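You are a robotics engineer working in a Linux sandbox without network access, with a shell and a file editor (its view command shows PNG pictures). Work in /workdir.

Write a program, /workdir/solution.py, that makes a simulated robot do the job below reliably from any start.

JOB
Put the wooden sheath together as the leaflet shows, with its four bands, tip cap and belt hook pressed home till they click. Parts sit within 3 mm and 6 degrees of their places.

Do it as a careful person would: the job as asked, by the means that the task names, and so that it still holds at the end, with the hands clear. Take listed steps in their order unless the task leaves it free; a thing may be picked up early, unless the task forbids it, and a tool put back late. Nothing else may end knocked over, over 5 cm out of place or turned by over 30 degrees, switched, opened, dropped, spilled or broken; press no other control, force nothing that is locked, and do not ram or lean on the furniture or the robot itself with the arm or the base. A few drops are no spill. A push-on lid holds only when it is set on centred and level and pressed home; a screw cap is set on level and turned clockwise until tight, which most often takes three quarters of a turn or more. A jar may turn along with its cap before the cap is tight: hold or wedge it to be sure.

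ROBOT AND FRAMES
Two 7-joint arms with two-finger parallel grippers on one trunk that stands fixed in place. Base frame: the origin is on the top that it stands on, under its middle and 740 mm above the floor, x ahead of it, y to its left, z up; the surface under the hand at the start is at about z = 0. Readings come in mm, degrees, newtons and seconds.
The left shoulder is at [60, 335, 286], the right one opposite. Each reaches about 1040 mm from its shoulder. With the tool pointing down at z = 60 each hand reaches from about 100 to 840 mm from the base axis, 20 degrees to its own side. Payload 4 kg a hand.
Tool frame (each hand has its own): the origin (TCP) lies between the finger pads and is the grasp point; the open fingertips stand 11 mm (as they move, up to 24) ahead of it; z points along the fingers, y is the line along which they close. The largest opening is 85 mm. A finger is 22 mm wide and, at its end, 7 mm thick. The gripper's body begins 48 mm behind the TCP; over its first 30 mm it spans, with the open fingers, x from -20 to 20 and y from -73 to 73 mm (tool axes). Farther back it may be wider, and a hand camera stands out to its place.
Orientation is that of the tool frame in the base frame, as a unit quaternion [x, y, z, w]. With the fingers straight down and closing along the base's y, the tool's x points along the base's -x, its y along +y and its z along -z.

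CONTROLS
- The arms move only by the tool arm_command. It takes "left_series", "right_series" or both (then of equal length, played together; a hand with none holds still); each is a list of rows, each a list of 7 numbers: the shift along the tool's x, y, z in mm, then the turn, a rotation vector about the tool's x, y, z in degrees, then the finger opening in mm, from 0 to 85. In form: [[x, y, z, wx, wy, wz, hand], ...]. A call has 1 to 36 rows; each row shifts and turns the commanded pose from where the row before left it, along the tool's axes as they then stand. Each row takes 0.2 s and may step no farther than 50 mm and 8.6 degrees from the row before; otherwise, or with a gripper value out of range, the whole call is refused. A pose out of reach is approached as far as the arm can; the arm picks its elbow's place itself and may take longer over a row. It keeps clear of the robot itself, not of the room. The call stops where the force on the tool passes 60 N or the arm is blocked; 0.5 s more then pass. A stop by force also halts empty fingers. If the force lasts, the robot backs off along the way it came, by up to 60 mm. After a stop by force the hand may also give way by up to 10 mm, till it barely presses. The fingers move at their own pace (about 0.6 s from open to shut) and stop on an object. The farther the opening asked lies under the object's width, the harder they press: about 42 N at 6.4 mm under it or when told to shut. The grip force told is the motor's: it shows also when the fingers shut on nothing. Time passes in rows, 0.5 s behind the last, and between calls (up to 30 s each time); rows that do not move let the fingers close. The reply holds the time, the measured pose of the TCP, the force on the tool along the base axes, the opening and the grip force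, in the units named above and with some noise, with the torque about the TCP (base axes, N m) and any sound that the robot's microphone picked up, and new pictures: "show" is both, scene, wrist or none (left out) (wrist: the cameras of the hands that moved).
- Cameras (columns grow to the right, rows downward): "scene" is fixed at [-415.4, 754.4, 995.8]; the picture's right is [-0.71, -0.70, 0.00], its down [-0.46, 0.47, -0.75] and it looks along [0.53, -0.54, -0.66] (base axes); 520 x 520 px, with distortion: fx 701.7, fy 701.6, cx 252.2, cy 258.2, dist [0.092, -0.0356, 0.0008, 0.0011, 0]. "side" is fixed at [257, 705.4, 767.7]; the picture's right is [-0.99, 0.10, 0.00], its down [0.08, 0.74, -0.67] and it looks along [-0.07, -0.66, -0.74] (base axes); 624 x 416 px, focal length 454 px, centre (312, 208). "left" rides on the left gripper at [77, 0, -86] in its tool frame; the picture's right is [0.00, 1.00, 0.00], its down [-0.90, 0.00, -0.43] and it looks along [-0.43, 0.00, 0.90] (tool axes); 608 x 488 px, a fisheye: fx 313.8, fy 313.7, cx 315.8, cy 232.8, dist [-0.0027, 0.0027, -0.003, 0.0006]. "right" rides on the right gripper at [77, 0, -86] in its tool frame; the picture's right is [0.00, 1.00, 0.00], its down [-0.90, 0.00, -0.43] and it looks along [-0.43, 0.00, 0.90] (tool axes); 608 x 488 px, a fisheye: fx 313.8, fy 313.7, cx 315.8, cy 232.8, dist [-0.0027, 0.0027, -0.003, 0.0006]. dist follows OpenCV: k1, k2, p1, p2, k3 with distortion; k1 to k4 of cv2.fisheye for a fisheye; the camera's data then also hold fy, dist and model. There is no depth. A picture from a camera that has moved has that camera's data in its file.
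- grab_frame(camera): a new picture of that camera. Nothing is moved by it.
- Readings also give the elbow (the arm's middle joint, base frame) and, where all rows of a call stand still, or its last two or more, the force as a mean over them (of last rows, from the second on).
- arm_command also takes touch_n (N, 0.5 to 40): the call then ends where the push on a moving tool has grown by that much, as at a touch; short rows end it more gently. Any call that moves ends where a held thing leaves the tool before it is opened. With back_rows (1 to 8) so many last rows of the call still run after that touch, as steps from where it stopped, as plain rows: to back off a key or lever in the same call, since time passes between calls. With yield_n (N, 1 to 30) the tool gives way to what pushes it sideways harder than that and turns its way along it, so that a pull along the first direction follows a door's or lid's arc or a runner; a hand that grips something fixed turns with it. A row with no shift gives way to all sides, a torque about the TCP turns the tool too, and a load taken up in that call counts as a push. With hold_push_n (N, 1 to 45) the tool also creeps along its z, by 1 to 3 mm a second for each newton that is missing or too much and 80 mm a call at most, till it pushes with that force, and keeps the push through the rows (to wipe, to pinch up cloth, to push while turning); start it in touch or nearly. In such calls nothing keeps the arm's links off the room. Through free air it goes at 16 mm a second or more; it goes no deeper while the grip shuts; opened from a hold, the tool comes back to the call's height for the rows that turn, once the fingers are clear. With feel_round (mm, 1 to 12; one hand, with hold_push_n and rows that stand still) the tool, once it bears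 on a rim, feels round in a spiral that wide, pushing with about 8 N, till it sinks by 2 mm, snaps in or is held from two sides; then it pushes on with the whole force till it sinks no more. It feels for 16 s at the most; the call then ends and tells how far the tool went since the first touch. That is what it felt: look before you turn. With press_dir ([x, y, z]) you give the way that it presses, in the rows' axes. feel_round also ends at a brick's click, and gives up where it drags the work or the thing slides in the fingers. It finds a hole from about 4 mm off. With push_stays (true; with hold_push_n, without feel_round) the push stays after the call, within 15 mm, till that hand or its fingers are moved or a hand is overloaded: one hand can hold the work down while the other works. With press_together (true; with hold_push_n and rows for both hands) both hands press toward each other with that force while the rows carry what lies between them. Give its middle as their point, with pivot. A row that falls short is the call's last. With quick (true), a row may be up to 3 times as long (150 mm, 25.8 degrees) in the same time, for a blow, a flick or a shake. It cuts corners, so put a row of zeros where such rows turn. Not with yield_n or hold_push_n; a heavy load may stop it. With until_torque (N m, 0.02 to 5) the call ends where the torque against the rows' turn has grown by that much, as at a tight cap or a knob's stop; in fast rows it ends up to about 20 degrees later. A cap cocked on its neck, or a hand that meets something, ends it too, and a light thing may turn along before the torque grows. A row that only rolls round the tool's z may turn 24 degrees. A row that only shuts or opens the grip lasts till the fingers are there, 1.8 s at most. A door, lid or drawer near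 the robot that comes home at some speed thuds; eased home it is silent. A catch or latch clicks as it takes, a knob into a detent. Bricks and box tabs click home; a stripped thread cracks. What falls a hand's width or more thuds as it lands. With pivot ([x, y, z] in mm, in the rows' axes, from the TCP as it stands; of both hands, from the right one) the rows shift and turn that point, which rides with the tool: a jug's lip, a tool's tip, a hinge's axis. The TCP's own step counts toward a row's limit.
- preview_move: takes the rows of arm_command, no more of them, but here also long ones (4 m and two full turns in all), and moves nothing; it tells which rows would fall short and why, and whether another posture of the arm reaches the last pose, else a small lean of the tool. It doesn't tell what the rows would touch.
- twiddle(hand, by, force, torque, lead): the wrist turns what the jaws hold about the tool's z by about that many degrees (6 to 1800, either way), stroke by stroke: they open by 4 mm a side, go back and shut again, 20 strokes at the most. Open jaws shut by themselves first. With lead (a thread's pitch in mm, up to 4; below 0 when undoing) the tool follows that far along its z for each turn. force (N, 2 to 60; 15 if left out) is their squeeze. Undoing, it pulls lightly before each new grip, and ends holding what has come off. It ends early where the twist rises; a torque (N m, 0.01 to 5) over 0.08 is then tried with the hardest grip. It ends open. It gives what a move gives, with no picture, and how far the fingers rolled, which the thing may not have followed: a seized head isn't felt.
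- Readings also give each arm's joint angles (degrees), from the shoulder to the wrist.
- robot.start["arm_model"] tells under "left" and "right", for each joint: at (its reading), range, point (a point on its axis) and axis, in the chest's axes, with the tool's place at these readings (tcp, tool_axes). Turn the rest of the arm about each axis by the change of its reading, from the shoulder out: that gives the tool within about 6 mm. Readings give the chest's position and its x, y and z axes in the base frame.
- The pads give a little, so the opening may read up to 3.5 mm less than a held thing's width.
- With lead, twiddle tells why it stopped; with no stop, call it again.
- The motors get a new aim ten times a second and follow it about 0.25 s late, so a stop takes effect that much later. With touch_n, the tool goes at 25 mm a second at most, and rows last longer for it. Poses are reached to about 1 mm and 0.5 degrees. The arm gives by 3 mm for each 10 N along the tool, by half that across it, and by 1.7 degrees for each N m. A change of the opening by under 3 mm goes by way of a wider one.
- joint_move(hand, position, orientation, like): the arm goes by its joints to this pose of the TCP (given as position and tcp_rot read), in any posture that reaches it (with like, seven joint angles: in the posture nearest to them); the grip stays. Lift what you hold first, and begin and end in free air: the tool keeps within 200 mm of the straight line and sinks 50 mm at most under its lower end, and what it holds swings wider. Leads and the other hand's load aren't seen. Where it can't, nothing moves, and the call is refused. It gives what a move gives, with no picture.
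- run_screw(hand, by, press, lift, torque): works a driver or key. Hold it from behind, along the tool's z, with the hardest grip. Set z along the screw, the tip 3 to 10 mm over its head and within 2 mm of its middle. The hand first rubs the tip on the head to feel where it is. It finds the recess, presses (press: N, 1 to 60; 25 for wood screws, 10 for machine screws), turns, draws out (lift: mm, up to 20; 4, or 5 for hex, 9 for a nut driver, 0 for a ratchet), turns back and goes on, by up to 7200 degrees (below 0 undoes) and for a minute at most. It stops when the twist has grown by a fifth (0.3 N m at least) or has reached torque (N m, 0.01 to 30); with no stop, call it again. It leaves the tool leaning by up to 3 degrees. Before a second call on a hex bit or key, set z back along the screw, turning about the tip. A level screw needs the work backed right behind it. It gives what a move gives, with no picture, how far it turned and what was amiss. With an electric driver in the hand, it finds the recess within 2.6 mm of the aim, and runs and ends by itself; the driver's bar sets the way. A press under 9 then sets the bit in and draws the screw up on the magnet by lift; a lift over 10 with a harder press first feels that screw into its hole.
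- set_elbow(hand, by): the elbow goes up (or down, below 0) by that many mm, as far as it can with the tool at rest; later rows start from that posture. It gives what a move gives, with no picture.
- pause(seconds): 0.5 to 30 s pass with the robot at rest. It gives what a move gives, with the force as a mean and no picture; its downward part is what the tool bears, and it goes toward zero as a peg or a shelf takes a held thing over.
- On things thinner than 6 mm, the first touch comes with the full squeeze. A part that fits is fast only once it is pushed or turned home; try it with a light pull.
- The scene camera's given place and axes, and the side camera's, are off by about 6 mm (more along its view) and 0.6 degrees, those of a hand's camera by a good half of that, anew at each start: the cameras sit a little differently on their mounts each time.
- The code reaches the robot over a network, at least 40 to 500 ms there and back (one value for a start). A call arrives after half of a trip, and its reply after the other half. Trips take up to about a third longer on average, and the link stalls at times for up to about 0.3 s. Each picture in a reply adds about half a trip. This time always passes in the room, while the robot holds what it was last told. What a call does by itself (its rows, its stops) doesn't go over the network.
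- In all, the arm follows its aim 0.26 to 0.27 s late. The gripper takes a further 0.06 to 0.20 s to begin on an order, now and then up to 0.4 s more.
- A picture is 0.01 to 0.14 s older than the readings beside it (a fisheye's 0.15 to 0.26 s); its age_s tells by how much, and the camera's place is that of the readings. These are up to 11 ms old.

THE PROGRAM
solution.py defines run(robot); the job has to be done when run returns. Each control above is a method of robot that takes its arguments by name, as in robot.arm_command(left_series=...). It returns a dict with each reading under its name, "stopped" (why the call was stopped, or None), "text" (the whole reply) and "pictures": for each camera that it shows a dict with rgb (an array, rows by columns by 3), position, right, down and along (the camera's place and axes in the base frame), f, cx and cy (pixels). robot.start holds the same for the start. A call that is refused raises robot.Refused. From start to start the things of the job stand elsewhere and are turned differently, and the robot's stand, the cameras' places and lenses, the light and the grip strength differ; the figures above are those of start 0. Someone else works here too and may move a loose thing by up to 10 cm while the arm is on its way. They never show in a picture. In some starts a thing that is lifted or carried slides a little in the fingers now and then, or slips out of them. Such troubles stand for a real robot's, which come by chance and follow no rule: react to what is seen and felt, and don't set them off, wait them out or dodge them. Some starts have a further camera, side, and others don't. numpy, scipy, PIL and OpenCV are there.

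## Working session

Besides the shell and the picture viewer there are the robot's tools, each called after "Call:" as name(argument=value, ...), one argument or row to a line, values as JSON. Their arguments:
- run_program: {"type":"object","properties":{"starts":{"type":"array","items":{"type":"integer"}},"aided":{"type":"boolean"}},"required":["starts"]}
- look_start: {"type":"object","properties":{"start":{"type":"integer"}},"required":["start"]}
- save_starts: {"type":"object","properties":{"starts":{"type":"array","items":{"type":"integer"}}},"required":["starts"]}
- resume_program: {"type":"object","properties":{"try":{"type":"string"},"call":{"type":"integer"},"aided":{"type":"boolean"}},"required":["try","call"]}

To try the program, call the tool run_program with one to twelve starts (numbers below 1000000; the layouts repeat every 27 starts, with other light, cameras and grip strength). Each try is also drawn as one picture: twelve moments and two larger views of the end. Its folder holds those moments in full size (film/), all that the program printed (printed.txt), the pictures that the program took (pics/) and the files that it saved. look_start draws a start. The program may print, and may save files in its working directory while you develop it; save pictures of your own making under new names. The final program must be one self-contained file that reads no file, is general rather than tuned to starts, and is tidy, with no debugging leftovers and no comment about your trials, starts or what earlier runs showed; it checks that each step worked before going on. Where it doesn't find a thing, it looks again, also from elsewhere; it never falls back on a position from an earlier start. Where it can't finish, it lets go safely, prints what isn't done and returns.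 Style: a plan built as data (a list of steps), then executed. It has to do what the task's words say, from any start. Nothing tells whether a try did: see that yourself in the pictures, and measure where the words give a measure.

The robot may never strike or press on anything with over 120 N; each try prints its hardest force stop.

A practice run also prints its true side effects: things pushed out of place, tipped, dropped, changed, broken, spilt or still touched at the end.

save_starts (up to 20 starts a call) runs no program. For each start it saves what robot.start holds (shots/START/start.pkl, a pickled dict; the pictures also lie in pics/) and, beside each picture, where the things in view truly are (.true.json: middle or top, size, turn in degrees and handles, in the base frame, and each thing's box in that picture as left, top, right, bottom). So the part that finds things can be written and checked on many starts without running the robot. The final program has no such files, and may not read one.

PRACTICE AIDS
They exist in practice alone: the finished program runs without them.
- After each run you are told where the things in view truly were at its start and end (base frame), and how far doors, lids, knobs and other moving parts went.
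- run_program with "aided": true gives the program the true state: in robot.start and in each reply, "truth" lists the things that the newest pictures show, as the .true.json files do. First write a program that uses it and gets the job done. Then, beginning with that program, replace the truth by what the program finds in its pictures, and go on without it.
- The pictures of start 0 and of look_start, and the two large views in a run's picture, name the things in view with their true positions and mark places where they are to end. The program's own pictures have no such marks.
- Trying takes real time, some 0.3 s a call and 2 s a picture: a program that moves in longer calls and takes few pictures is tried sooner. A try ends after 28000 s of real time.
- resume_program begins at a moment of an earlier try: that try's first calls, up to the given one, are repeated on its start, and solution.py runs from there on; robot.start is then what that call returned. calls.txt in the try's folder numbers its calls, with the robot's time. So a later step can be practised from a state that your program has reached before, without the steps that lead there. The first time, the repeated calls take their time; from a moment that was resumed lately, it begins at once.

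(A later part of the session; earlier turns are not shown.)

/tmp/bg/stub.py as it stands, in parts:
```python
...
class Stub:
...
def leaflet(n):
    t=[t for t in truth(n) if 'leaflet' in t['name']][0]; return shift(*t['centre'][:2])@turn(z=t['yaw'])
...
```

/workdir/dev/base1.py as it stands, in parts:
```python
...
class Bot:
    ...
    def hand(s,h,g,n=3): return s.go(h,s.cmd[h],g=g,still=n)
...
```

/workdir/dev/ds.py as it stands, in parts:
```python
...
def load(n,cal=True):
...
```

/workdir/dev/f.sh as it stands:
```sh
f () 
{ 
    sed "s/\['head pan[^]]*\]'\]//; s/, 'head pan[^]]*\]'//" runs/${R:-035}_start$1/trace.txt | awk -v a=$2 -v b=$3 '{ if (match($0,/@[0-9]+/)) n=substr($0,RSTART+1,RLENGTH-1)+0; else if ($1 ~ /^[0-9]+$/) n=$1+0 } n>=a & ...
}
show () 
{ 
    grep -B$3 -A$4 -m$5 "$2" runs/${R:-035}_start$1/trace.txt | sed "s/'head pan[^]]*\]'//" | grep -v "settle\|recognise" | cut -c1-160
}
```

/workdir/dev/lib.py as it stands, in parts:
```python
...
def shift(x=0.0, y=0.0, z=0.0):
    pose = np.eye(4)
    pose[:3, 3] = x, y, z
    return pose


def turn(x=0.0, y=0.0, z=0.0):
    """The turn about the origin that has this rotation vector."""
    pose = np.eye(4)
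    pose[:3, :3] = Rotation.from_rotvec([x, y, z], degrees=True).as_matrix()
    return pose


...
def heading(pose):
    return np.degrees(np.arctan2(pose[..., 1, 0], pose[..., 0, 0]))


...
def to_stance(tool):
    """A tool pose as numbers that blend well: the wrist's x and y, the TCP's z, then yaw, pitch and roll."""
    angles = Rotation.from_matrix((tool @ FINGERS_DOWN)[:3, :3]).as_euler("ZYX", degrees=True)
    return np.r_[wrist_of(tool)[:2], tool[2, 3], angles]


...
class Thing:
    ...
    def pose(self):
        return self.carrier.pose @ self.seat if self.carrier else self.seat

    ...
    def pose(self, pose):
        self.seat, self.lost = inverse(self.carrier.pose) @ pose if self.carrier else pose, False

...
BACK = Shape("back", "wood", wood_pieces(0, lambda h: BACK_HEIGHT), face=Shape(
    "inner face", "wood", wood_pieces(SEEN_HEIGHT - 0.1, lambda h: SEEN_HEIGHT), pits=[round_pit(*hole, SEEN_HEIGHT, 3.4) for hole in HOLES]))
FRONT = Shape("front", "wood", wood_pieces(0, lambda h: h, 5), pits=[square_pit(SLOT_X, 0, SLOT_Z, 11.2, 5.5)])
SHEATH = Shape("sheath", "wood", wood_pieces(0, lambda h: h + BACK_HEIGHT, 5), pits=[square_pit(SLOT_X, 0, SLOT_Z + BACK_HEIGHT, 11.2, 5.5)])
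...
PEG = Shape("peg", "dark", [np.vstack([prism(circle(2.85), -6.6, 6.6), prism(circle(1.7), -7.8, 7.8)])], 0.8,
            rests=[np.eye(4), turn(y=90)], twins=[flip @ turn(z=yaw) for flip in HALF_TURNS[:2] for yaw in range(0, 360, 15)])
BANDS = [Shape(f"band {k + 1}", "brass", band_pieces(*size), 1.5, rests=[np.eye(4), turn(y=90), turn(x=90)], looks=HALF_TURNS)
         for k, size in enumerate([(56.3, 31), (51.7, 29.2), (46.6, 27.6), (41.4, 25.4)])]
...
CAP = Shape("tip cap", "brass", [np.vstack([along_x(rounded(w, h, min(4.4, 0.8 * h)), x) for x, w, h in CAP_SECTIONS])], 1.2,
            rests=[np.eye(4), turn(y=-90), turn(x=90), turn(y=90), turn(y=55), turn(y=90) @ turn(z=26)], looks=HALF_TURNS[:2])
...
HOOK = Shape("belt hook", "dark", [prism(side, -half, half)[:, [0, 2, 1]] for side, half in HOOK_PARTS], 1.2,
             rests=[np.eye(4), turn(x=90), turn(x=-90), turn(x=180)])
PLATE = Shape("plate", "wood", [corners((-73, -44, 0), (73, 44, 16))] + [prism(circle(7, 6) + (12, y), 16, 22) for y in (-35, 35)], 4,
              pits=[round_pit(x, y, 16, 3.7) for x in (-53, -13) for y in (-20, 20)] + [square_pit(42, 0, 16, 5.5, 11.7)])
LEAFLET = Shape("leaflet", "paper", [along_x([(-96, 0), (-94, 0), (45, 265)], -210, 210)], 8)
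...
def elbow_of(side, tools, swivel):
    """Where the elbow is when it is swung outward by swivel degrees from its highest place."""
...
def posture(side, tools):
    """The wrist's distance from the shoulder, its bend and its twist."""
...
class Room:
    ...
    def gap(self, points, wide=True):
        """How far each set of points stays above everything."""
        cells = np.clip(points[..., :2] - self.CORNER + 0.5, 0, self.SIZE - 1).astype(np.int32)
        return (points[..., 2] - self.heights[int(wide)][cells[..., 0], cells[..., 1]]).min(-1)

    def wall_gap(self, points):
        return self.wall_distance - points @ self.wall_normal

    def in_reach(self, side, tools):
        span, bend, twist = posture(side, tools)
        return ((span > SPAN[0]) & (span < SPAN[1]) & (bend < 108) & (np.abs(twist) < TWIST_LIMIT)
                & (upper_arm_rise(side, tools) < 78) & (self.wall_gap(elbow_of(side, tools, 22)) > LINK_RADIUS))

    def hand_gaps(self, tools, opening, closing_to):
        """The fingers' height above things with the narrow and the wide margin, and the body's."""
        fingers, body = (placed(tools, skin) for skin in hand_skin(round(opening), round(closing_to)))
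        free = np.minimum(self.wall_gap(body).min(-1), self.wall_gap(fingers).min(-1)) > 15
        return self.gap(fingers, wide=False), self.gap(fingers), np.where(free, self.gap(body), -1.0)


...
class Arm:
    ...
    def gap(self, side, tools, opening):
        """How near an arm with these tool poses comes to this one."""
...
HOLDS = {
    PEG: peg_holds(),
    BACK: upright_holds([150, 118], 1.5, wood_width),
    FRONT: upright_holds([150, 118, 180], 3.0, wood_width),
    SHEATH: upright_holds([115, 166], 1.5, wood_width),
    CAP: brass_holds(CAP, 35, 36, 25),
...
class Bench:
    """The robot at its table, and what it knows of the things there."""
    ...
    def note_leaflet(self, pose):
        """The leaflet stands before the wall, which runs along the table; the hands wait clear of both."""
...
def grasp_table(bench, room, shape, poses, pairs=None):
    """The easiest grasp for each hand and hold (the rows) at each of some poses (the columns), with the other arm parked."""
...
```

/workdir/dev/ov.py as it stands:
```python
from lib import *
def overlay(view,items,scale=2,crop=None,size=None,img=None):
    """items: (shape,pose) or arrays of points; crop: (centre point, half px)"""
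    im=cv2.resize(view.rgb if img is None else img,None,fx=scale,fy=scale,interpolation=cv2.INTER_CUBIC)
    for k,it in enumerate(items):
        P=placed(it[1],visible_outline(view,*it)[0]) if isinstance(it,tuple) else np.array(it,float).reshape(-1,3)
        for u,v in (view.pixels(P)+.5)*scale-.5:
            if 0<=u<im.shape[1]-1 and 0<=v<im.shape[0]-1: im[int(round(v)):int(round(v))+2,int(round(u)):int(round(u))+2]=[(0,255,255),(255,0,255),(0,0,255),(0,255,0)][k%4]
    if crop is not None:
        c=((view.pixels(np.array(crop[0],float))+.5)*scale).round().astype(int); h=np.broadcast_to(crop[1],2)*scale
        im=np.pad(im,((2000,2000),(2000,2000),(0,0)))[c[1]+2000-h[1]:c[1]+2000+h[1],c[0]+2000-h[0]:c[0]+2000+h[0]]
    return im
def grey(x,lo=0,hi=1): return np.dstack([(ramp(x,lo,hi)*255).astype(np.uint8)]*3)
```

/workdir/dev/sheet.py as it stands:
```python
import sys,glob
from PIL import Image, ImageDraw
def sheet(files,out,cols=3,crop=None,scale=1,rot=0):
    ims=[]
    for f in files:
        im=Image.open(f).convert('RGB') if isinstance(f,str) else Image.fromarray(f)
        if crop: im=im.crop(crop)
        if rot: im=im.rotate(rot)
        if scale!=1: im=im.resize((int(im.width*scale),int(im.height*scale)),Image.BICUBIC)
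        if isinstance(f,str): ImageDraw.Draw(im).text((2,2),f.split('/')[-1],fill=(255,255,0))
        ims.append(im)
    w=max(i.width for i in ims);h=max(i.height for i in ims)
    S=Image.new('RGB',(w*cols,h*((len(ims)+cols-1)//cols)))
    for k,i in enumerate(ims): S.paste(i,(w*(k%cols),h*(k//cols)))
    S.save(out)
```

```bash
cd /workdir && cat src/30_views.py src/40_finding.py
```

```text
# ---------------------------------------------------------------- pictures

def values_at(image, pixels):
    return cv2.remap(image, pixels.astype(np.float32), None, cv2.INTER_LINEAR, borderMode=cv2.BORDER_REPLICATE)


def ramp(value, zero, one):
    return np.clip((value - zero) / (one - zero), 0, 1)


def grown(image, by):
    return cv2.dilate(image, np.ones((2 * by + 1,) * 2, np.uint8))


def closed(image, by):
    """An image with its dark gaps filled."""
    return cv2.morphologyEx(image, cv2.MORPH_CLOSE, np.ones((2 * by + 1,) * 2, np.uint8))


def glint(red, yellow, light):
    """The white highlights on brass."""
    return ramp(red, -0.04, -0.16) * ramp(light, 0.05, 0.25) * grown(ramp(yellow, 0.25, 0.4), 12)


# From a picture's tones: how surely a pixel has a colour, and an image that falls by about 1 where that colour ends.
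SHARES = {
    "paper": lambda red, yellow, light: closed(ramp(red, -0.05, -0.11) * ramp(light, -0.1, 0.15) * ramp(yellow, 0.03, 0), 12),
    "wood": lambda red, yellow, light: ramp(yellow + 0.3 * light, 0.08, 0.17) * ramp(yellow, 0.42, 0.3),
    "brass": lambda red, yellow, light: np.minimum(ramp(yellow, 0.2, 0.38) + glint(red, yellow, light), 1),
    "dark": lambda red, yellow, light: ramp(red - 0.1 * light, 0.11, 0.23) * ramp(yellow, 0.36, 0.26) * ramp(light, 0.1, -0.1),
    "pit": lambda red, yellow, light: ramp(closed(light, 8) - light, 0.15, 0.5),
}
SHADES = {
    "paper": lambda red, yellow, light: light - 3 * red,
    "wood": lambda red, yellow, light: 0.8 * np.exp(light) + 2 * np.minimum(yellow, 0.15),
    "brass": lambda red, yellow, light: np.minimum(np.maximum(1.8 * yellow, 0) + 0.9 * glint(red, yellow, light), 1),
    "dark": lambda red, yellow, light: 1.5 * np.minimum(red, 0.3) - np.exp(light),
}


class View:
    """A picture and the camera that took it."""

    def __init__(self, picture, hand=None):
        self.rgb, self.hand, self.images = picture["rgb"], hand, {}
        self.focal = np.array([picture["f"], picture.get("fy", picture["f"])])
        self.centre = np.array([picture["cx"], picture["cy"]])
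        self.fisheye = picture.get("model") == "fisheye"
        self.bends = np.array(picture.get("dist", [0.0]))[:4 if self.fisheye else 2]
        u, _, vt = np.linalg.svd(np.stack([picture["right"], picture["down"], picture["along"]], 1))
        self.told = shift(*picture["position"])
        self.told[:3, :3] = u @ vt
        if hand:
            self.tool, self.opening = hand.tool, hand.width

    @property
    def pose(self):
        return self.tool @ self.hand.mount if self.hand else self.told

    @property
    def eye(self):
        return self.pose[:3, 3]

    def stretch(self, t):
        return 1 + t * t * np.polyval(self.bends[::-1], t * t)

    def pixels(self, points):
        pose = self.pose
        local = (points - pose[:3, 3]) @ pose[:3, :3]
        off = np.maximum(norm(local[..., :2]), 1e-9)
        t = np.arctan2(off, local[..., 2])
        t = np.minimum(t, 1.6) if self.fisheye else np.tan(np.minimum(t, 0.9))
        return local[..., :2] * (t * self.stretch(t) / off)[..., None] * self.focal + self.centre

    def rays(self, pixels):
        flat = (pixels - self.centre) / self.focal
        t = size = np.maximum(norm(flat), 1e-9)
        for _ in range(4):
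            t = size / self.stretch(t)
        t = t if self.fisheye else np.arctan(t)
        return np.concatenate([flat * (np.sin(t) / size)[..., None], np.cos(t)[..., None]], -1) @ self.pose[:3, :3].T

    def on_plane(self, pixels, z):
        rays = self.rays(pixels)
        return self.eye + rays * ((z - self.eye[2]) / np.minimum(rays[..., 2], -1e-3))[..., None]

    def shows(self, points):
        """Whether points are in the picture and not behind the hand's own fingers."""
        pixels = self.pixels(points)
        seen = ((pixels > 3) & (pixels < np.array(self.rgb.shape[1::-1]) - 4)).all(-1)
        if self.hand:
            seen &= norm((pixels - self.centre) / self.focal) < 0.97
            to_tool = inverse(self.tool)
            boxes = np.array(finger_boxes(self.opening) + body_boxes(self.opening)[:1])
            eye, ends = placed(to_tool, self.eye), placed(to_tool, points[seen])
            cuts = (boxes - eye) / (ends - eye + 1e-9)[:, None, None]
            enter, leave = cuts.min(2).max(-1), cuts.max(2).min(-1)
            seen[seen] = ~((enter < leave) & (enter > 0) & (enter < 0.995)).any(1)
        return seen

    def sample(self, image, points):
        """The values of an image of this view at a table of points."""
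        return values_at(image, self.pixels(points))

    def tones(self):
        """How much redder, yellower and brighter than the table each pixel is, as logarithms."""
        red, green, blue = np.log(cv2.GaussianBlur(self.rgb.astype(np.float32), (0, 0), 0.7) + 8).transpose(2, 0, 1)
        tones = np.dstack([red - green, green - blue, green])
        spots = table_grid(self.eye if self.hand else (300, 0), 400, 16)
        found = self.sample(tones, spots)[self.shows(spots)]
        warm = found[(found[:, 0] > np.percentile(found[:, 0], 80) - 0.08) & (found[:, 2] > 3.8)]
        return (tones - np.median(warm, 0)).transpose(2, 0, 1)

    def share(self, colour):
        if ("share", colour) not in self.images:
            self.images["share", colour] = SHARES[colour](*self.tones).astype(np.float32)
        return self.images["share", colour]

    def shade(self, colour):
        if ("shade", colour) not in self.images:
            self.images["shade", colour] = SHADES[colour](*self.tones).astype(np.float32)
        return self.images["shade", colour]

    def cover(self, things):
        """A mask of the pixels that some things take up."""
        mask = np.zeros(self.rgb.shape[:2], np.uint8)
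        for thing in things:
            for rim in thing.shape.rims:
                cv2.fillConvexPoly(mask, cv2.convexHull((8 * self.pixels(placed(thing.pose, rim))).round().astype(np.int32)), 1, shift=3)
        return mask

    def trust(self, points):
        """More for what is near and below the camera."""
        return (300 / norm(points - self.eye)) ** 2 * np.maximum(unit(self.eye - points)[..., 2], 0.3)


def table_grid(middle, half, cell, z=0.0):
    steps = np.arange(-half, half + cell / 2, cell)
    return np.stack(np.meshgrid(middle[0] + steps, middle[1] + steps, [z], indexing="ij"), -1)[:, :, 0]


def match_grain(views, middle, reach):
    """Pairs of pixels that show the same spot of the table's grain, each with a weight for either direction."""
    cell, half = 0.75, 22
    grid, maps, pairs = table_grid(middle, 190, cell), [], []
    for view in views:
        grain = view.sample(cv2.GaussianBlur(np.log(view.rgb.sum(2, dtype=np.float32) + 10), (0, 0), 0.7), grid)
        coarse = grid[::4, ::4]
        usable = view.shows(coarse) & (norm(coarse - view.eye) ** 2 / view.eye[2] < 450)
        usable = cv2.erode(usable.astype(np.uint8), np.ones((13, 13), np.uint8))
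        maps.append((grain - cv2.GaussianBlur(grain, (0, 0), 5), usable))
    spots = range(half + reach, len(grid) - half - reach, 28)
    for (i, j), x, y in itertools.product(itertools.combinations(range(len(views)), 2), spots, spots):
        patch = maps[i][0][x - half:x + half + 1, y - half:y + half + 1]
        if not (maps[i][1][x // 4, y // 4] and maps[j][1][x // 4, y // 4]) or patch.std() > 0.05:
            continue
        wide = half + reach
        fit = cv2.matchTemplate(maps[j][0][x - wide:x + wide + 1, y - wide:y + wide + 1], patch, cv2.TM_CCOEFF_NORMED)
        a, b = np.unravel_index(fit.argmax(), fit.shape)
        if fit[a, b] < 0.55 or min(a, b) == 0 or max(a, b) == 2 * reach:
            continue
        q = fit[a - 1:a + 2, b - 1:b + 2]
        cross = (q[2, 2] + q[0, 0] - q[0, 2] - q[2, 0]) / 4
        peak = -np.array([[q[2, 1] + q[0, 1] - 2 * q[1, 1], cross], [cross, q[1, 2] + q[1, 0] - 2 * q[1, 1]]])
        sharpness, axes = np.linalg.eigh(peak)
        if sharpness[0] > 0.002:
            off = np.array([a, b]) - reach + np.linalg.solve(peak, [q[2, 1] - q[0, 1], q[1, 2] - q[1, 0]]) / 2
            pairs.append((i, j, grid[x, y], grid[x, y] + np.r_[off * cell, 0], (axes * np.sqrt(10 * sharpness)).T))
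    return pairs


def calibrate(hand, views, middle):
    """Find how a hand's camera sits from views of one spot of the table; gives the number of good matches."""
    good = 0
    for reach in (15, 6):
        pairs = match_grain(views, middle, reach)
        if len(pairs) < 20:
            break
        first, second, *spots, weights = map(np.array, zip(*pairs))
        which, spots, mount = np.r_[first, second], np.vstack(spots), hand.mount
        pixels = [view.pixels(spots[which == k]) for k, view in enumerate(views)]

        def misfit(trial):
            hand.mount = mount @ from_six(trial)
            for k, view in enumerate(views):
                spots[which == k] = view.on_plane(pixels[k], 0.0)
            apart = np.einsum("nij,nj->ni", weights, spots[:len(pairs), :2] - spots[len(pairs):, :2])
            return np.r_[apart.ravel(), trial * (0.03, 0.03, 0.03, 0.2, 0.2, 0.2)]

        errors = misfit(least_squares(misfit, np.zeros(6), loss="cauchy", f_scale=0.2, x_scale=[1, 1, 1, 0.3, 0.3, 0.3]).x)
        good = int((norm(errors[:-6].reshape(-1, 2)) < 0.3).sum())
    return good
# ---------------------------------------------------------------- finding shapes in pictures

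TABLE_MIDDLE = (450, 0)
FLAT = (30, 30, 0.01, 0.001, 0.001, 15)     # how far a thing that lies on something may be from a guess


def find_edges(view, colour, points, out, reach):
    """Near each point, the pixel where the colour ends; with the way across the edge and the edge's strength."""
    pixels = view.pixels(points)
    along = unit(view.pixels(points + 0.1 * np.cross(out, unit(points - view.eye))) - pixels)
    across = along[:, ::-1] * (1, -1)
    across *= np.sign(dot(across, view.pixels(points + 0.1 * out) - pixels))[:, None]
    steps = np.arange(-reach - 1, reach + 1.1, 0.5)
    lines = pixels[:, None] + across[:, None] * steps[:, None]
    profiles = sum(values_at(view.shade(colour), lines + k * along[:, None]) for k in (-1, 0, 1)) / 3
    drops, steps = profiles[:, :-4] - profiles[:, 4:], steps[2:-2]
    peak = np.clip((drops * np.exp(-0.5 * (steps / reach) ** 2)).argmax(1), 1, len(steps) - 2)
    before, top, after = (drops[np.arange(len(peak)), peak + k] for k in (-1, 0, 1))
    at = steps[peak] + np.clip(0.25 * (before - after) / np.minimum(before - 2 * top + after, -1e-6), -0.5, 0.5)
    return pixels + across * at[:, None], across, np.maximum(top, 0)


def visible_outline(view, shape, pose, others=()):
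    """The part of a shape's outline that a view shows free of the others, in the shape's frame."""
    points, out = shape.face.outline(placed(inverse(pose), view.eye))
    seen = view.shows(placed(pose, points))
    for other in others:
        into = inverse(other.pose)
        far = np.inf if other.shape.colour == shape.colour else 1.0
        seen &= ~other.shape.crossed(placed(into, view.eye), placed(into @ pose, points + 0.5 * out), far)
    return points[seen], out[seen]


def fit(shape, pose, views, freedom=FLAT, reaches=(8, 5, 3, 2), others=(), axes=np.eye(4)):
    """Lay a shape's outline on the edges in some views. Gives the pose and the share of the outline that is on an edge.

    The freedom tells how far the pose may change along and about the given axes.
    """
    frame = shift(*placed(pose, shape.middle))
    frame[:3, :3] = axes[:3, :3]
    local, six, stiffness = inverse(frame) @ pose, np.zeros(6), 1 / np.square(freedom)
    stiffness[5] += 1e6 * (shape is PEG and abs(pose[2, 2]) > 0.99)       # a standing peg has no heading
    for reach in reaches:
        pose, found = frame @ from_six(six) @ local, []
        for view in views:
            points, out = visible_outline(view, shape, pose, others)
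            if len(points):
                found.append((view, points, *find_edges(view, shape.colour, placed(pose, points), out @ pose[:3, :3].T, reach)))
        if not found:
            return pose, 0.0

        def misfit(trial):
            moved = frame @ from_six(trial) @ local
            return np.concatenate([dot(view.pixels(placed(moved, points)) - edge, across) for view, points, edge, across, _ in found])

        strength = ramp(np.concatenate([entry[-1] for entry in found]), 0.03, 0.25)
        for _ in range(3):
            errors = misfit(six)
            slopes = np.array([(misfit(six + step) - errors) * 1e3 for step in np.eye(6) * 1e-3])
            weighted = slopes * strength / (1 + (errors / (0.2 * reach)) ** 2)
            six = six - np.linalg.solve(weighted @ slopes.T + np.diag(stiffness), weighted @ errors + stiffness * six)
    return frame @ from_six(six) @ local, float(np.mean(strength * ramp(np.abs(misfit(six)), 1.5, 0.5)))


def search(views, colour, inside, outside, yaws, cell, others=(), count=1, unseen=0.5):
    """Poses on the table at which the inside points have a colour that the outside points lack.

    Gives so many for each yaw, with their scores, the best first. What no view shows has the share unseen of the colour.
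    """
    points = np.vstack([inside, outside])
    signs = np.r_[np.full(len(inside), 1 / len(inside)), np.full(len(outside), -1 / len(outside))]
    maps, found, covers = {}, [], [grown(view.cover(others), 2) for view in views]
    for z in np.unique(points[:, 2]):
        grid, votes, weights = table_grid(TABLE_MIDDLE, 660, cell, z), 0, 0.1
        for view, cover in zip(views, covers):
            pixels = view.pixels(grid)
            weight = cv2.resize(view.shows(grid[1::3, 1::3]) * view.trust(grid[1::3, 1::3]), grid.shape[:2]) * (1 - values_at(cover, pixels))
            votes, weights = votes + weight * (values_at(view.share(colour), pixels) - unseen), weights + weight
        maps[z] = (votes / weights).astype(np.float32)
    radius = int(norm(points[:, :2]).max() / cell) + 1
    for yaw in yaws:
        cells, score = (placed(turn(z=yaw), points)[:, :2] / cell).round().astype(int) + radius, 0
        for z, votes in maps.items():
            kernel = np.zeros((2 * radius + 1,) * 2, np.float32)
            np.add.at(kernel, tuple(cells[points[:, 2] == z].T), signs[points[:, 2] == z])
            score = score + cv2.filter2D(votes, -1, kernel, borderType=cv2.BORDER_CONSTANT)
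        for _ in range(count):
            _, best, _, spot = cv2.minMaxLoc(score)
            found.append((best, shift(*grid[spot[::-1]][:2]) @ turn(z=yaw)))
            cv2.circle(score, spot, radius, -1, -1)
    return sorted(found, key=lambda entry: -entry[0])


def find_spots(views, colour, z, radius, others):
    """Places where a patch of a colour, of about this radius and at this height, may be; the clearest first."""
    inside = prism(np.vstack([circle(0.75 * radius, 12), circle(0.35 * radius, 6)]), z, z)
    found = search(views, colour, inside, prism(circle(2 * radius + 4, 16), z, z), [0], min(radius / 2, 4), others, 30, 0.0)
    least = 0.05 if colour == "brass" else 0.12     # a band that lies flat shows only as a thin ring
    return [placed(pose, (0, 0, z)) for score, pose in found if score > least and pose[0, 3] > -45 and abs(pose[1, 3]) < 615]


def find_leaflet(views):
    """The pose of the leaflet, which faces the middle of the table; None if it is not made out."""
    def face(xs, rises):
        return np.array([(x, 141 * rise - 96, max(265 * rise, 0)) for x in xs for rise in rises])

    across, rises = np.linspace(-200, 200, 21), (0.03, 0.2, 0.4, 0.6, 0.8, 0.97)
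    outside = np.vstack([face((-250, -228, 228, 250), rises), face(across[::2], (-0.1, 1.08))])
    found = search(views, "paper", face(across, rises), outside, np.arange(-180, 180, 6), 10)
    facing = [pose for _, pose in found if placed(inverse(pose), (300, 0, 0))[1] < 0]
    fits = [fit(LEAFLET, pose, views, reaches=(20, 12, 8, 5)) for pose in facing[:4]]
    pose, support = max(fits, key=lambda entry: entry[1], default=(None, 0))
    return pose if support > 0.15 else None


def find_half(views, others, z):
    """The pose of the likeliest half of the sheath, about z high, apart from the others; or None."""
    xs = np.arange(5.0, 335, 10)
    widths = np.interp(xs, (0, 335), (29.5, 15))
    inside = np.array([(x, side * w, z) for x, w in zip(xs, widths - 5) for side in (-1, 0, 1)])
    outside = np.array([(x, side * w, z) for x, w in zip(xs[2:], widths[2:] + 7) for side in (-1, 1)]
                       + [(x, y, z) for x in (-16, -9, 343, 350) for y in (-12, -4, 4, 12)])
    score, pose = search(views, "wood", inside, outside, np.arange(-180, 180, 4), 4, others)[0]
    return pose if score > 0.4 else None


def pits_seen(view, shape, pose):
    """How dark a view is where a shape has its holes."""
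    middles = placed(pose, [rim.mean(0) for rim in shape.face.pits])
    return float(view.sample(view.share("pit"), middles[None]).mean())


def find_plate(views, others):
    """The pose of the plate, which has the table's colour and is known by its holes; None if it is not made out."""
    holes = np.array([rim.mean(0) for rim in PLATE.pits] + [(42, -7, 16), (42, 7, 16)]).round(1)
    around = (holes[:5, None] + np.c_[circle(15, 6), np.zeros(6)]).reshape(-1, 3)
    score, pose = search(views, "pit", holes, around, np.arange(-180, 180, 3), 2.5, others)[0]
    return fit(PLATE, pose, views, reaches=(4, 3, 2), others=others)[0] if score > 0.25 else None


def stencil(view, shape, pose):
    """Weights that are positive on a shape's image and negative on a seam round it, and their corner in the picture."""
    body = view.cover([Thing(shape, pose)])
    wider = grown(body, 4)
    x, y, width, height = cv2.boundingRect(wider)
    body, seam = (mask[y:y + height, x:x + width].astype(np.float32) for mask in (body, wider - body))
    return body / max(body.sum(), 1) - seam / max(seam.sum(), 1), x, y


def likeness(view, shape, pose, reach=0, hidden=0):
    """How well a shape at a pose matches the colours in a view; within reach pixels, the pose is moved to the best match."""
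    weights, x, y = stencil(view, shape, pose)
    if not weights.size:
        return 0.0, pose
    share = np.pad(view.share(shape.colour) * (1 - hidden), reach)[y:y + weights.shape[0] + 2 * reach, x:x + weights.shape[1] + 2 * reach]
    _, score, _, spot = cv2.minMaxLoc(cv2.matchTemplate(share, weights, cv2.TM_CCORR))
    middle = placed(pose, shape.middle)
    return score, shift(*view.on_plane(view.pixels(middle) + spot - reach, middle[2]) - middle) @ pose


def recognise(views, shape, near, floor, others):
    """How a shape best lies near a point, going by the first view and checked in the rest: a score and the pose."""
    view, guesses = views[0], []
    hidden = view.cover([other for other in others if other.shape.colour == shape.colour])
    for rest in shape.rests:
        is_ring = shape in BANDS and abs(rest[2, 0]) > 0.9
        reach = int((28 if is_ring else 15) * view.focal[0] / norm(near - view.eye))
        spot = view.on_plane(view.pixels(near), floor + placed(rest, shape.middle)[2])
        poses = [shift(*spot[:2], floor) @ turn(z=yaw) @ rest for yaw in range(0, 360 if len(shape.looks) < 4 else 180, 15)]
        guesses += sorted((likeness(view, shape, pose, reach, hidden) for pose in poses), key=lambda entry: -entry[0])[:2]
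    best, results = max(score for score, _ in guesses), []
    for score, pose in guesses:
        if score > best - 0.2:
            pose, support = fit(shape, pose, [view], reaches=(5, 3, 2), others=others)
            seeing = [v for v in views if v.shows(placed(pose, shape.middle[None]))[0]] or [view]
            match = np.average([likeness(v, shape, pose, 1)[0] for v in seeing], weights=[v.trust(near) ** 0.5 for v in seeing])
            results.append(((match + support) / 2, pose))
    return max(results, key=lambda entry: entry[0])
```

```bash
cd /workdir && sed -n 80,104p runs/035_start7/calls.txt | cut -c1-220; python - <<'P'
import pickle,sys
sys.path.insert(0,'dev')
from lib import *
np.set_printoptions(suppress=True,precision=1,linewidth=200)
V,M=pickle.load(open('runs/035_start7/views.pkl','rb'))
for n,h,t,o,m in V[-8:]: print(n,h,t[:3,3],to_stance(t),o, np.round(posture(1 if h=='left' else -1,t)))
P
cat dev/stub.py | head -70
```

```text
80 131.6 s preview_move
81 133.5 s arm_command
82 133.7 s grab_frame
83 137.5 s preview_move
84 140.4 s arm_command
85 140.6 s grab_frame
86 143.4 s preview_move
87 145.1 s arm_command
88 145.3 s grab_frame
89 147.9 s preview_move
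90 150.4 s arm_command
91 150.6 s grab_frame
92 154.5 s preview_move
93 156.0 s arm_command
94 158.6 s arm_command
95 159.5 s arm_command
96 161.1 s arm_command
97 162.0 s arm_command
98 188.3 s preview_move
99 189.8 s arm_command
100 192.7 s arm_command
101 193.5 s arm_command
102 195.1 s arm_command
103 196.0 s arm_command
104 224.3 s preview_move
68 right [220.4  47.3  87.6] [ 166.6   -8.9   87.6 -135.    14.6   -0.3] 85.2 [358.  17. -25.]
72 right [283.3   0.5 135.2] [243.4  69.9 135.2 -60.3 -15.    0.1] 85.2 [468.  57.  60.]
76 right [321.5  56.3  86.7] [399.3  35.8  86.7 -14.6  15.1   0. ] 85.2 [512.  54. 112.]
79 right [226.8 -82.8 142.9] [307.2 -83.5 142.9  -0.1  15.1   0.1] 85.2 [386.  52. 130.]
82 right [ 316.5 -125.1  140.8] [ 396.9 -123.9  140.8   -0.    15.1   -0.2] 85.2 [426.  57. 145.]
85 right [ 256.1 -379.5   87.4] [ 296.4 -449.5   87.4  -60.    15.1    0. ] 85.2 [281.  35. 144.]
88 right [ 210.2 -433.4   85.6] [ 230.9 -511.2   85.6  -75.1   15.1    0. ] 85.2 [264.  33. 150.]
91 right [ 101.  -504.2   85.9] [  61.3 -571.8   85.9 -120.    14.7    0.1] 85.2 [257.  32. 148.]
import sys,pickle,glob; sys.path.insert(0,'/workdir/dev')
from lib import *
from lay import truth
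np.set_printoptions(suppress=True,linewidth=160,precision=1)
class Stub:
    class Refused(Exception): pass
    def __init__(s,n):
        s.start=pickle.load(open(f'/workdir/shots/{n}/start.pkl','rb')); s.state=dict(s.start); s.T={}; s.rows=0
        for h in('left','right'):
            T=shift(*s.start[h+'_position']); T[:3,:3]=Rotation.from_quat(s.start[h+'_tcp_rot']).as_matrix(); s.T[h]=T
    def arm_command(s,**kw):
        s.state=dict(s.state)
        for h,side in(('left',1),('right',-1)):
            for r in kw.get(h+'_series',[]):
                assert norm(np.array(r[:3]))<=50 and norm(np.array(r[3:6]))<=8.6
                s.T[h]=s.T[h]@from_six(r[:6]); s.state[h+'_gripper_width']=r[6]; s.rows+=1
            T=s.T[h]; s.state.update({h+'_position':T[:3,3],h+'_tcp_rot':Rotation.from_matrix(T[:3,:3]).as_quat(),h+'_elbow':elbow_of(side,T,10)})
        return s.state
    def preview_move(s,**kw): return {'text':'ok'}
    def set_elbow(s,**kw): return s.state
    def grab_frame(s,camera): return s.start
def leaflet(n):
    t=[t for t in truth(n) if 'leaflet' in t['name']][0]; return shift(*t['centre'][:2])@turn(z=t['yaw'])
if __name__=='__main__':
    for n in range(27):
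        b=Bench(Stub(n)); b.note_leaflet(leaflet(n)); out=[]
        for h in b.hands:
            b=Bench(Stub(n)); b.note_leaflet(leaflet(n)); h=b.hands[h.side<0]
            try: b.park(h); b.park(h.other); out.append(b.rig.robot.rows)
            except Trouble as e: out.append(str(e))
        print(n,[b.parks[h][:3,3].round().tolist() for h in b.hands],out)
```

View /workdir/runs/035_start7/film/11_397s.png

```text
The path /workdir/runs/035_start7/film/11_397s.png does not exist. Please provide a valid path.
```

```bash
cd /workdir && source dev/f.sh; cat runs/035_start25/printed.txt | cut -c1-200; f 25 0 1000 | grep -v "settle\|touch *$\|let_go" | cut -c1-150 | head -120
```

```text
put peg 4 in: the fingers met something on their way to the peg
put peg 4 in: the fingers met something on their way to the peg
put peg 4 in: the fingers met something on their way to the peg
put peg 4 in: no way was found to move the peg
put peg 4 in: the peg is not where it was
put peg 4 in: the peg is not where it was
put peg 4 in: the fingers met something on their way to the peg
put peg 4 in: no way was found to move the peg
put peg 4 in the peg is not where it was ABORT
cpu 217 heard 
== find the leaflet @0 t=0 cpu=2
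== look the table over @0 t=0 cpu=4
    calibrate left 6 36 [-0.7  5.2  3.8] [ 2.2 -0.3  9.4]
    calibrate right 6 29 [ 1.5 -0.3  1.6] [ 1.6  2.3 -0.8]
    calibrate right 6 128 [ 1.0 -0.1  0.0] [-0.8 -2.8  1.0]
    fit#0 survey leaflet support 0.67 d [3.9 0.0 0.0] [-0.0  0.0 -0.5] at [477.6  59.2 132.5] -92.22 T [503  58 133] -92 0
  take_stock @105 ['back', 'front', 'belt hook', 'peg', 'peg', 'peg', 'peg', 'band 1', 'band 2', 'band 3', 'band 4', 'tip cap', 'plate']
    fit#1 find_halves back support 0.96 d [-1.8 -2.3  0.0] [-0.0 -0.0  0.7] at [236.6  -1.9   5.5] -87.30 T [237  -2   6] -103 90
    fit#2 find_halves front support 0.76 d [ 1.3 -2.2  0.0] [ 0.0 -0.0  0.6] at [236.8  -5.0   9.2] -87.37 T [237  -2   6] -103 90
    fit#3 find_halves back support 0.79 d [-2.3 -0.0  0.0] [-0.0  0.0  1.4] at [339.6 -13.8   5.5] -90.56 T [340 -17   9] -91 0
    fit#4 find_halves front support 0.95 d [0.9 0.1 0.0] [-0.0 -0.0  1.3] at [339.6 -17.1   9.2] -90.68 T [340 -17   9] -91 0
    fit#5 find_plate plate support 0.25 d [ 0.4 -0.0  0.0] [ 0.0 -0.0  0.0] at [272.9 240.0  11.0] 0.02 T [299 289   8] -5 0
    found [58 73 71 73 51] [ 211.3 -246.4   15.5]
    found [55 58 74 72 47] [ 163.0 -355.9   15.5]
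    found [35 50 37 39 86] [ 202.5 -418.7   28.1]
    found [76 69 71 71 50] [ 327.1 -376.7   15.5]
    found [53 60 66 86 47] [ 352.0 -266.8   28.1]
    recognise belt hook @137 [266.0 308.0  15.0] 0.56 [261.0 314.7  13.0] yaw 113 up 1
    recognise belt hook @141 [261.0 314.7  13.0] 0.58 [260.3 314.4  13.0] yaw 112 up 1
    recognise peg @144 [243.2 171.2  19.0] 0.22 [237.9 164.9  18.8] yaw 75 up 1
    recognise peg @147 [241.5  -2.0  19.0] 0.77 [241.9  -2.1  18.8] yaw 105 up 1
    recognise peg @150 [162.8 -40.5   7.0] 0.83 [163.5 -39.9   7.8] yaw 120 up 1
    recognise peg @156 [161.0 -10.8   7.0] 0.82 [160.7 -10.0   7.8] yaw 30 up 1
    recognise peg @159 [276.5 313.0   7.0] 0.21 [273.7 311.1   2.9] yaw 109 up 0
    recognise peg @162 [299.2 292.0   7.0] 0.55 [299.4 288.8   7.8] yaw 60 up 1
== put peg 1 in @162 t=306 cpu=45
  take @162 peg left lean -0 w6 open 22 cost 0.0 at [238.6   3.6  44.4] yaw 120
    fit#6 confirm peg support 1.00 d [ 0.0  0.5 -0.0] [-0.0 -0.0 -0.0] at [241.5  -2.3  18.8] 120.00 T [241  -2  19] 169 0
    fit#7 look_in_hand peg support 0.58 d [0.1 0.0 0.0] [ 0.0 -0.2 -0.0] at [216.6 -70.8  57.2] 107.41 T [217 -71  58] 153 1
    fit#8 confirm back support 0.96 d [-0.1  0.4 -0.0] [ 0.0  0.0 -0.2] at [237.0  -1.7   5.5] -87.55 T [237  -2   6] -102 90
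  sink @176 
== put peg 2 in @183 t=342 cpu=47
  take @183 peg left lean 0 w6 open 22 cost 0.0 at [159.0  -3.7  33.4] yaw 105
    fit#9 confirm peg support 1.00 d [-0.3 -0.3 -0.0] [-0.0 -0.0  0.0] at [161.1 -10.1   7.8] 105.00 T [161 -10   8] -77 0
    fit#10 look_in_hand peg support 0.51 d [0.3 0.0 0.0] [ 0.0 -0.3 -0.0] at [247.7 -69.4  56.4] 167.26 T [247 -69  57] -15 1
    fit#11 confirm back support 0.93 d [ 0.0 -0.0  0.0] [0.0 0.0 0.2] at [237.0  -1.8   5.5] -87.37 T [237  -2   6] -99 90
  sink @196 
== put peg 3 in @205 t=376 cpu=48
  take @205 peg left lean 15 w6 open 22 cost 0.3 at [163.4 -39.5  34.5] yaw 105
    fit#12 confirm peg support 1.00 d [-0.0  0.6 -0.0] [ 0.0 -0.0  0.0] at [162.9 -40.1   7.8] 105.00 T [163 -40   8] 44 0
    fit#13 look_in_hand peg support 0.75 d [ 0.3 -0.0  0.0] [ 0.0 -0.0 -0.0] at [203.6 125.6  57.0] 122.45 T [204 126  57] 62 2
    fit#14 confirm back support 0.86 d [-0.2 -0.4 -0.0] [ 0.0 -0.0 -0.0] at [236.6  -1.6   5.5] -87.39 T [237  -2   6] -102 90
  sink @218 
      222 l [202.5 127.0  38.5] F [ 0.4 -0.6  0.0] T [-3  3  2] w 5.9 touch ['row 7 (left hand): force']
== put peg 4 in @224 t=409 cpu=49
  take @224 peg left lean 30 w6 open 14 cost 3.0 at [304.4 307.3  27.7] yaw -105
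    fit#15 confirm peg support 0.39 d [ 0.5 -0.0  0.0] [-0.0  0.0  0.0] at [299.3 288.3   7.8] -105.00 T [299 289   8] -5 0
      231 l [304.0 306.2  33.0] F [0.3 1.1 1.2] T [ 0 -1 -1] w 13.8 touch ['row 3 (left hand): force']
  TROUBLE the fingers met something on their way to the peg @231
  free_hands @231 
== put peg 4 in @235 t=438 cpu=61
  take @235 peg left lean 30 w6 open 14 cost 8.0 at [304.2 306.8  27.7] yaw -105
    fit#16 confirm peg support 0.36 d [0.2 0.0 0.0] [-0.0  0.0  0.0] at [299.2 288.1   7.8] -105.00 T [299 289   8] -5 0
      241 l [304.5 306.8  32.8] F [0.1 0.5 0.8] T [-2  0  2] w 13.8 touch ['row 3 (left hand): force']
  TROUBLE the fingers met something on their way to the peg @241
  free_hands @241 
== put peg 4 in @245 t=464 cpu=72
  take @245 peg left lean 30 w6 open 14 cost 13.0 at [304.2 306.6  27.7] yaw -105
    fit#17 confirm peg support 0.38 d [-0.2  0.1  0.0] [-0.0  0.0  0.0] at [299.3 288.2   7.8] -105.00 T [299 289   8] -5 0
      251 l [304.1 306.9  33.0] F [0.6 0.9 0.5] T [1 4 2] w 13.8 touch ['row 3 (left hand): force']
  TROUBLE the fingers met something on their way to the peg @251
  free_hands @251 
  start_afresh @255 
== look the table over @255 t=488 cpu=83
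    calibrate left 6 51 [-0.7  0.3 -0.5] [ 1.2  1.4 -1.7]
    calibrate right 6 40 [-0.5  0.1 -0.2] [-0.1  1.1  0.8]
    fit#18 survey leaflet support 0.67 d [ 0.1 -0.0  0.0] [-0.0  0.0 -0.1] at [477.6  59.1 132.5] -92.27 T [503  58 133] -92 0
  take_stock @335 ['back', 'front', 'belt hook', 'peg', 'band 1', 'band 2', 'band 3', 'band 4', 'tip cap', 'plate']
    fit#19 find_halves back support 0.82 d [-1.8  0.2  0.0] [-0.0  0.0  1.4] at [339.8 -14.3   5.5] -90.59 T [340 -17   9] -91 0
    fit#20 find_halves front support 0.95 d [1.3 0.3 0.0] [-0.0 -0.0  1.3] at [339.7 -17.4   9.2] -90.70 T [340 -17   9] -91 0
    fit#21 find_halves back support 0.98 d [-2.5 -1.7  0.0] [0.0 0.0 0.5] at [237.2  -1.2   5.5] -87.48 T [237  -1   6] -98 90
    fit#22 find_halves front support 0.79 d [ 0.5 -1.6 -0.0] [ 0.0 -0.0  0.4] at [237.4  -4.2   9.2] -87.57 T [237  -1   6] -98 90
    fit#23 find_plate plate support 0.24 d [ 0.1 -0.2  0.0] [0.0 0.0 0.2] at [272.6 239.8  11.0] 0.23 T [299 289   8] -5 0
    found [61 75 65 69 48] [ 211.2 -245.9   15.5]
    found [51 55 66 81 50] [ 358.4 -266.4   15.5]
    found [79 74 75 68 46] [ 326.7 -377.2   15.5]
    found [33 43 43 44 82] [ 203.1 -418.8   28.1]
    found [57 62 79 65 45] [ 163.5 -355.6   15.5]
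    recognise belt hook @370 [266.0 308.0  15.0] 0.56 [260.7 315.0  13.0] yaw 113 up 1
    recognise belt hook @374 [260.7 315.0  13.0] 0.56 [259.9 314.4  13.0] yaw 112 up 1
    recognise peg @378 [276.5 311.2   7.0] 0.18 [276.3 307.9   7.8] yaw 0 up 1
    recognise peg @381 [299.2 292.0   7.0] 0.59 [299.5 288.8   7.8] yaw 75 up 1
== put peg 4 in @381 t=729 cpu=119
  TROUBLE no way was found to move the peg @381
  free_hands @381 
  make_room @385 
  nudge @385 peg
== put peg 4 in @385 t=736 cpu=120
  take @385 peg left lean 30 w6 open 14 cost 18.6 at [299.5 308.0  27.7] yaw -90
    fit#24 confirm peg support 0.35 d [ 1.4 -0.1  0.0] [-0.0  0.0  0.0] at [299.5 287.4   7.8] -90.00 T [299 289   8] -5 0
  TROUBLE the peg is not where it was @388
  free_hands @388 
== put peg 4 in @392 t=757 cpu=131
    fit#25 confirm back support 0.91 d [ 0.2 -0.6  0.0] [-0.0 -0.0  0.2] at [236.6  -1.4   5.5] -87.24 T [237  -1   6] -98 90
    pegs [True, True, False, True]
  take_stock @401 ['peg']
    recognise peg @405 [297.5 290.2   7.0] 0.65 [299.7 288.4   7.8] yaw -0 up 1
  take @405 peg left lean 30 w6 open 14 cost 18.6 at [299.7 307.6  27.7] yaw -90
    fit#26 confirm peg support 0.34 d [ 0.8 -0.4  0.0] [-0.0  0.0  0.0] at [299.3 287.7   7.8] -90.00 T [299 289   8] -5 0
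  TROUBLE the peg is not where it was @408
  free_hands @408 
  start_afresh @412 
== look the table over @412 t=800 cpu=145
    calibrate left 6 45 [-0.2 -0.4  0.1] [-1.2  0.5  0.4]
    calibrate right 6 35 [-0.8  0.4 -0.4] [ 1.4  2.7 -1.8]
    fit#27 survey leaflet support 0.69 d [-0.5 -0.5  0.0] [-0.0  0.0  0.0] at [477.1  59.6 132.5] -92.24 T [503  58 133] -92 0
  take_stock @490 ['back', 'front', 'belt hook', 'peg', 'band 1', 'band 2', 'band 3', 'band 4', 'tip cap', 'plate']
    fit#28 find_halves back support 0.80 d [-2.8  0.0  0.0] [-0.0  0.0  1.5] at [339.7 -13.3   5.5] -90.47 T [340 -17   9] -91 0
    fit#29 find_halves front support 0.95 d [0.5 0.1 0.0] [-0.0  0.0  1.4] at [339.6 -16.6   9.2] -90.57 T [340 -17   9] -91 0
    fit#30 find_halves back support 0.96 d [-1.9  2.2  0.0] [0.0 0.0 0.8] at [237.1  -1.7   5.5] -87.24 T [237  -1   6] -98 90
    fit#31 find_halves front support 0.78 d [ 0.9  2.2 -0.0] [ 0.0 -0.0  0.7] at [237.2  -4.5   9.2] -87.31 T [237  -1   6] -98 90
    fit#32 find_plate plate support 0.26 d [-0.4  0.5  0.0] [ 0.0 -0.0 -0.2] at [272.1 240.5  11.0] -0.18 T [299 289   8] -5 0
    found [57 69 68 70 47] [ 211.3 -246.0   15.5]
    found [55 60 66 83 50] [ 342.8 -262.9   15.5]
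    found [77 74 74 65 46] [ 327.1 -377.0   15.5]
    found [35 41 44 45 81] [ 203.6 -419.0   28.1]
    found [59 64 82 72 45] [ 163.0 -355.3   15.5]
    recognise belt hook @525 [266.0 308.0  15.0] 0.50 [259.5 315.1  13.0] yaw -69 up -1
    recognise belt hook @529 [259.5 315.1  13.0] 0.28 [266.0 318.0  13.0] yaw 138 up 1
    recognise belt hook @533 [250.0 332.0  15.0] 0.40 [258.3 318.4  13.0] yaw -70 up -1
```

```bash
cd /workdir && cat dev/fv.py | head -40; python dev/fv.py 035_start25 70 15 17 24 26 5
```

```text
import sys,pickle,glob; sys.path.insert(0,'/workdir/dev')
from lib import *
from ov import *
from sheet import sheet
np.set_printoptions(suppress=True,linewidth=170,precision=2)
SH={s.name:s for s in (BACK,FRONT,SHEATH,PEG,CAP,HOOK,PLATE,LEAFLET,*BANDS)}
class H: pass
def mk(d):
    v=View.__new__(View); v.rgb=cv2.imdecode(d['rgb'],1); v.images={}
    for k in('focal','centre','fisheye','bends','tool','opening'): setattr(v,k,d[k])
    v.hand=H(); v.hand.mount=inverse(d['tool'])@d['pose']; return v
def fits(run):
    F=pickle.load(open(glob.glob(f'/workdir/runs/{run}/fits.pkl')[0],'rb'))
    return F
def get(f): return SH[f['shape']],[mk(d) for d in f['views']],[Thing(SH[n],p) for n,p in f['others']]
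if __name__=='__main__':
    F=fits(sys.argv[1]); ims=[]; half=int(sys.argv[2])
    for k in sys.argv[3:]:
        f=F[int(k)]; sh,V,O=get(f)
        for v in V:
            P=placed(f['after'],visible_outline(v,sh,f['after'],O)[0])
            ims.append(overlay(v,[P],1) if not half else overlay(v,[P],max(1,round(200/half)),(placed(f['after'],sh.middle),half)))
    sheet(ims,'/workdir/pics/a.png',min(len(ims),3 if not half else 4))
```

View /workdir/pics/a.png

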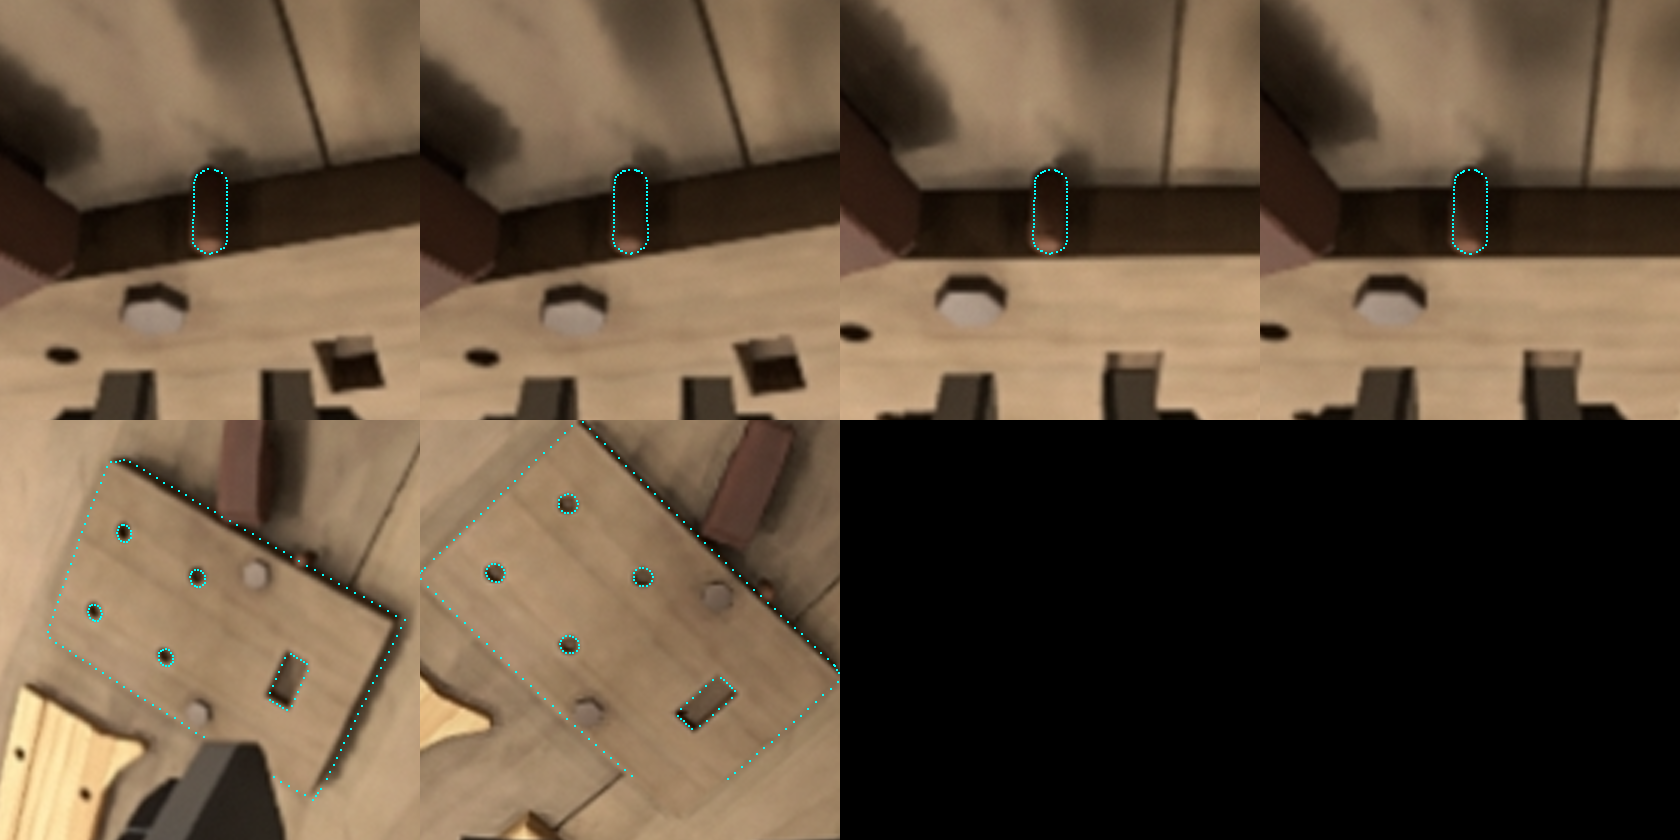

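```bash
cd /workdir && cat > dev/st.py <<'P'
import sys,pickle; sys.path.insert(0,'/workdir/dev')
from stub import *
SH={s.name:s for s in (BACK,FRONT,SHEATH,PEG,CAP,HOOK,PLATE,LEAFLET,*BANDS)}
def load(run,call,n=0):
    b=Bench(Stub(n)); S=pickle.load(open(f'/workdir/runs/{run}/state_{call}.pkl','rb'))
    A=[b.body,b.front,b.hook,*b.pegs,*b.brass,b.plate,b.leaflet]
    for t,(nm,seat,lost,home,c,_) in zip(A,S['things']): t.shape,t.seat,t.lost,t.home,t.clicked,t.carrier=SH[nm],seat,lost,home,home,None if c is None else A[c]
    b.things=[t for t,s in zip(A,S['things']) if s[-1]]; b.note_leaflet(b.leaflet.pose); b.surveyed=True; b.active=b.hands[S['active']]
    for h,m in zip(b.hands,S['mounts']): h.mount=m
    return b
P
OMP_NUM_THREADS=1 python - <<'P'
import sys; sys.path.insert(0,'/workdir/dev')
from st import *
b=load('035_start25',224)
peg=[p for p in b.pegs if not p.carrier][0]; print(peg.middle, b.plate.pose[:3,3], heading(b.plate.pose), b.wall)
for graze in (0,2,4):
    room=b.room(peg,graze)
    for row in grasp_table(b,room,PEG,[peg.pose]):
        g=row[0]
        if np.isfinite(g.cost): print(graze,g.hand.name,HOLDS[PEG].index(g.hold),g.cost,g.opening,to_stance(g.tool))
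room=b.room(peg)
for k in (9,10):
  hold=HOLDS[PEG][k]
  for yaw in (-90,90):
    t=(shift(*peg.middle)@turn(z=yaw)@hold.pose)[None]
    for h in b.hands:
        print(k,yaw,h.name,room.in_reach(h.side,t),np.round(posture(h.side,t)).ravel(),room.hand_gaps(t,14,6), b.parked_arms[h.other].gap(h.side,shift(z=45)@t,22), room.wall_gap(elbow_of(h.side,t,22)))
P
```

```text
[299.4 288.8   7.8] [272.9 240.    0. ] 0.018600920274382086 (array([1., 0., 0.]), np.float64(617.5396258173067))
4 left 15 3.0151132501070883 14 [ 344.5  456.7   27.7 -105.   -30.    -0. ]
9 -90 left [False] [252.   8. 103.] (array([-12.7]), array([-12.7]), array([55.4])) [90.] [327.3]
9 -90 right [ True] [663.  65.  21.] (array([-12.7]), array([-12.7]), array([55.4])) [90.] [366.1]
9 90 left [False] [249.   7. -81.] (array([-10.7]), array([-16.7]), array([55.4])) [90.] [333.]
9 90 right [False] [ 678.   68. -159.] (array([-10.7]), array([-16.7]), array([55.4])) [89.6] [372.3]
10 -90 left [False] [249.   7.  99.] (array([-10.7]), array([-16.7]), array([55.4])) [90.] [333.]
10 -90 right [ True] [678.  68.  21.] (array([-10.7]), array([-16.7]), array([55.4])) [89.6] [372.3]
10 90 left [False] [252.   8. -77.] (array([-12.7]), array([-12.7]), array([55.4])) [90.] [327.3]
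10 90 right [False] [ 663.   65. -159.] (array([-12.7]), array([-12.7]), array([55.4])) [90.] [366.1]
```

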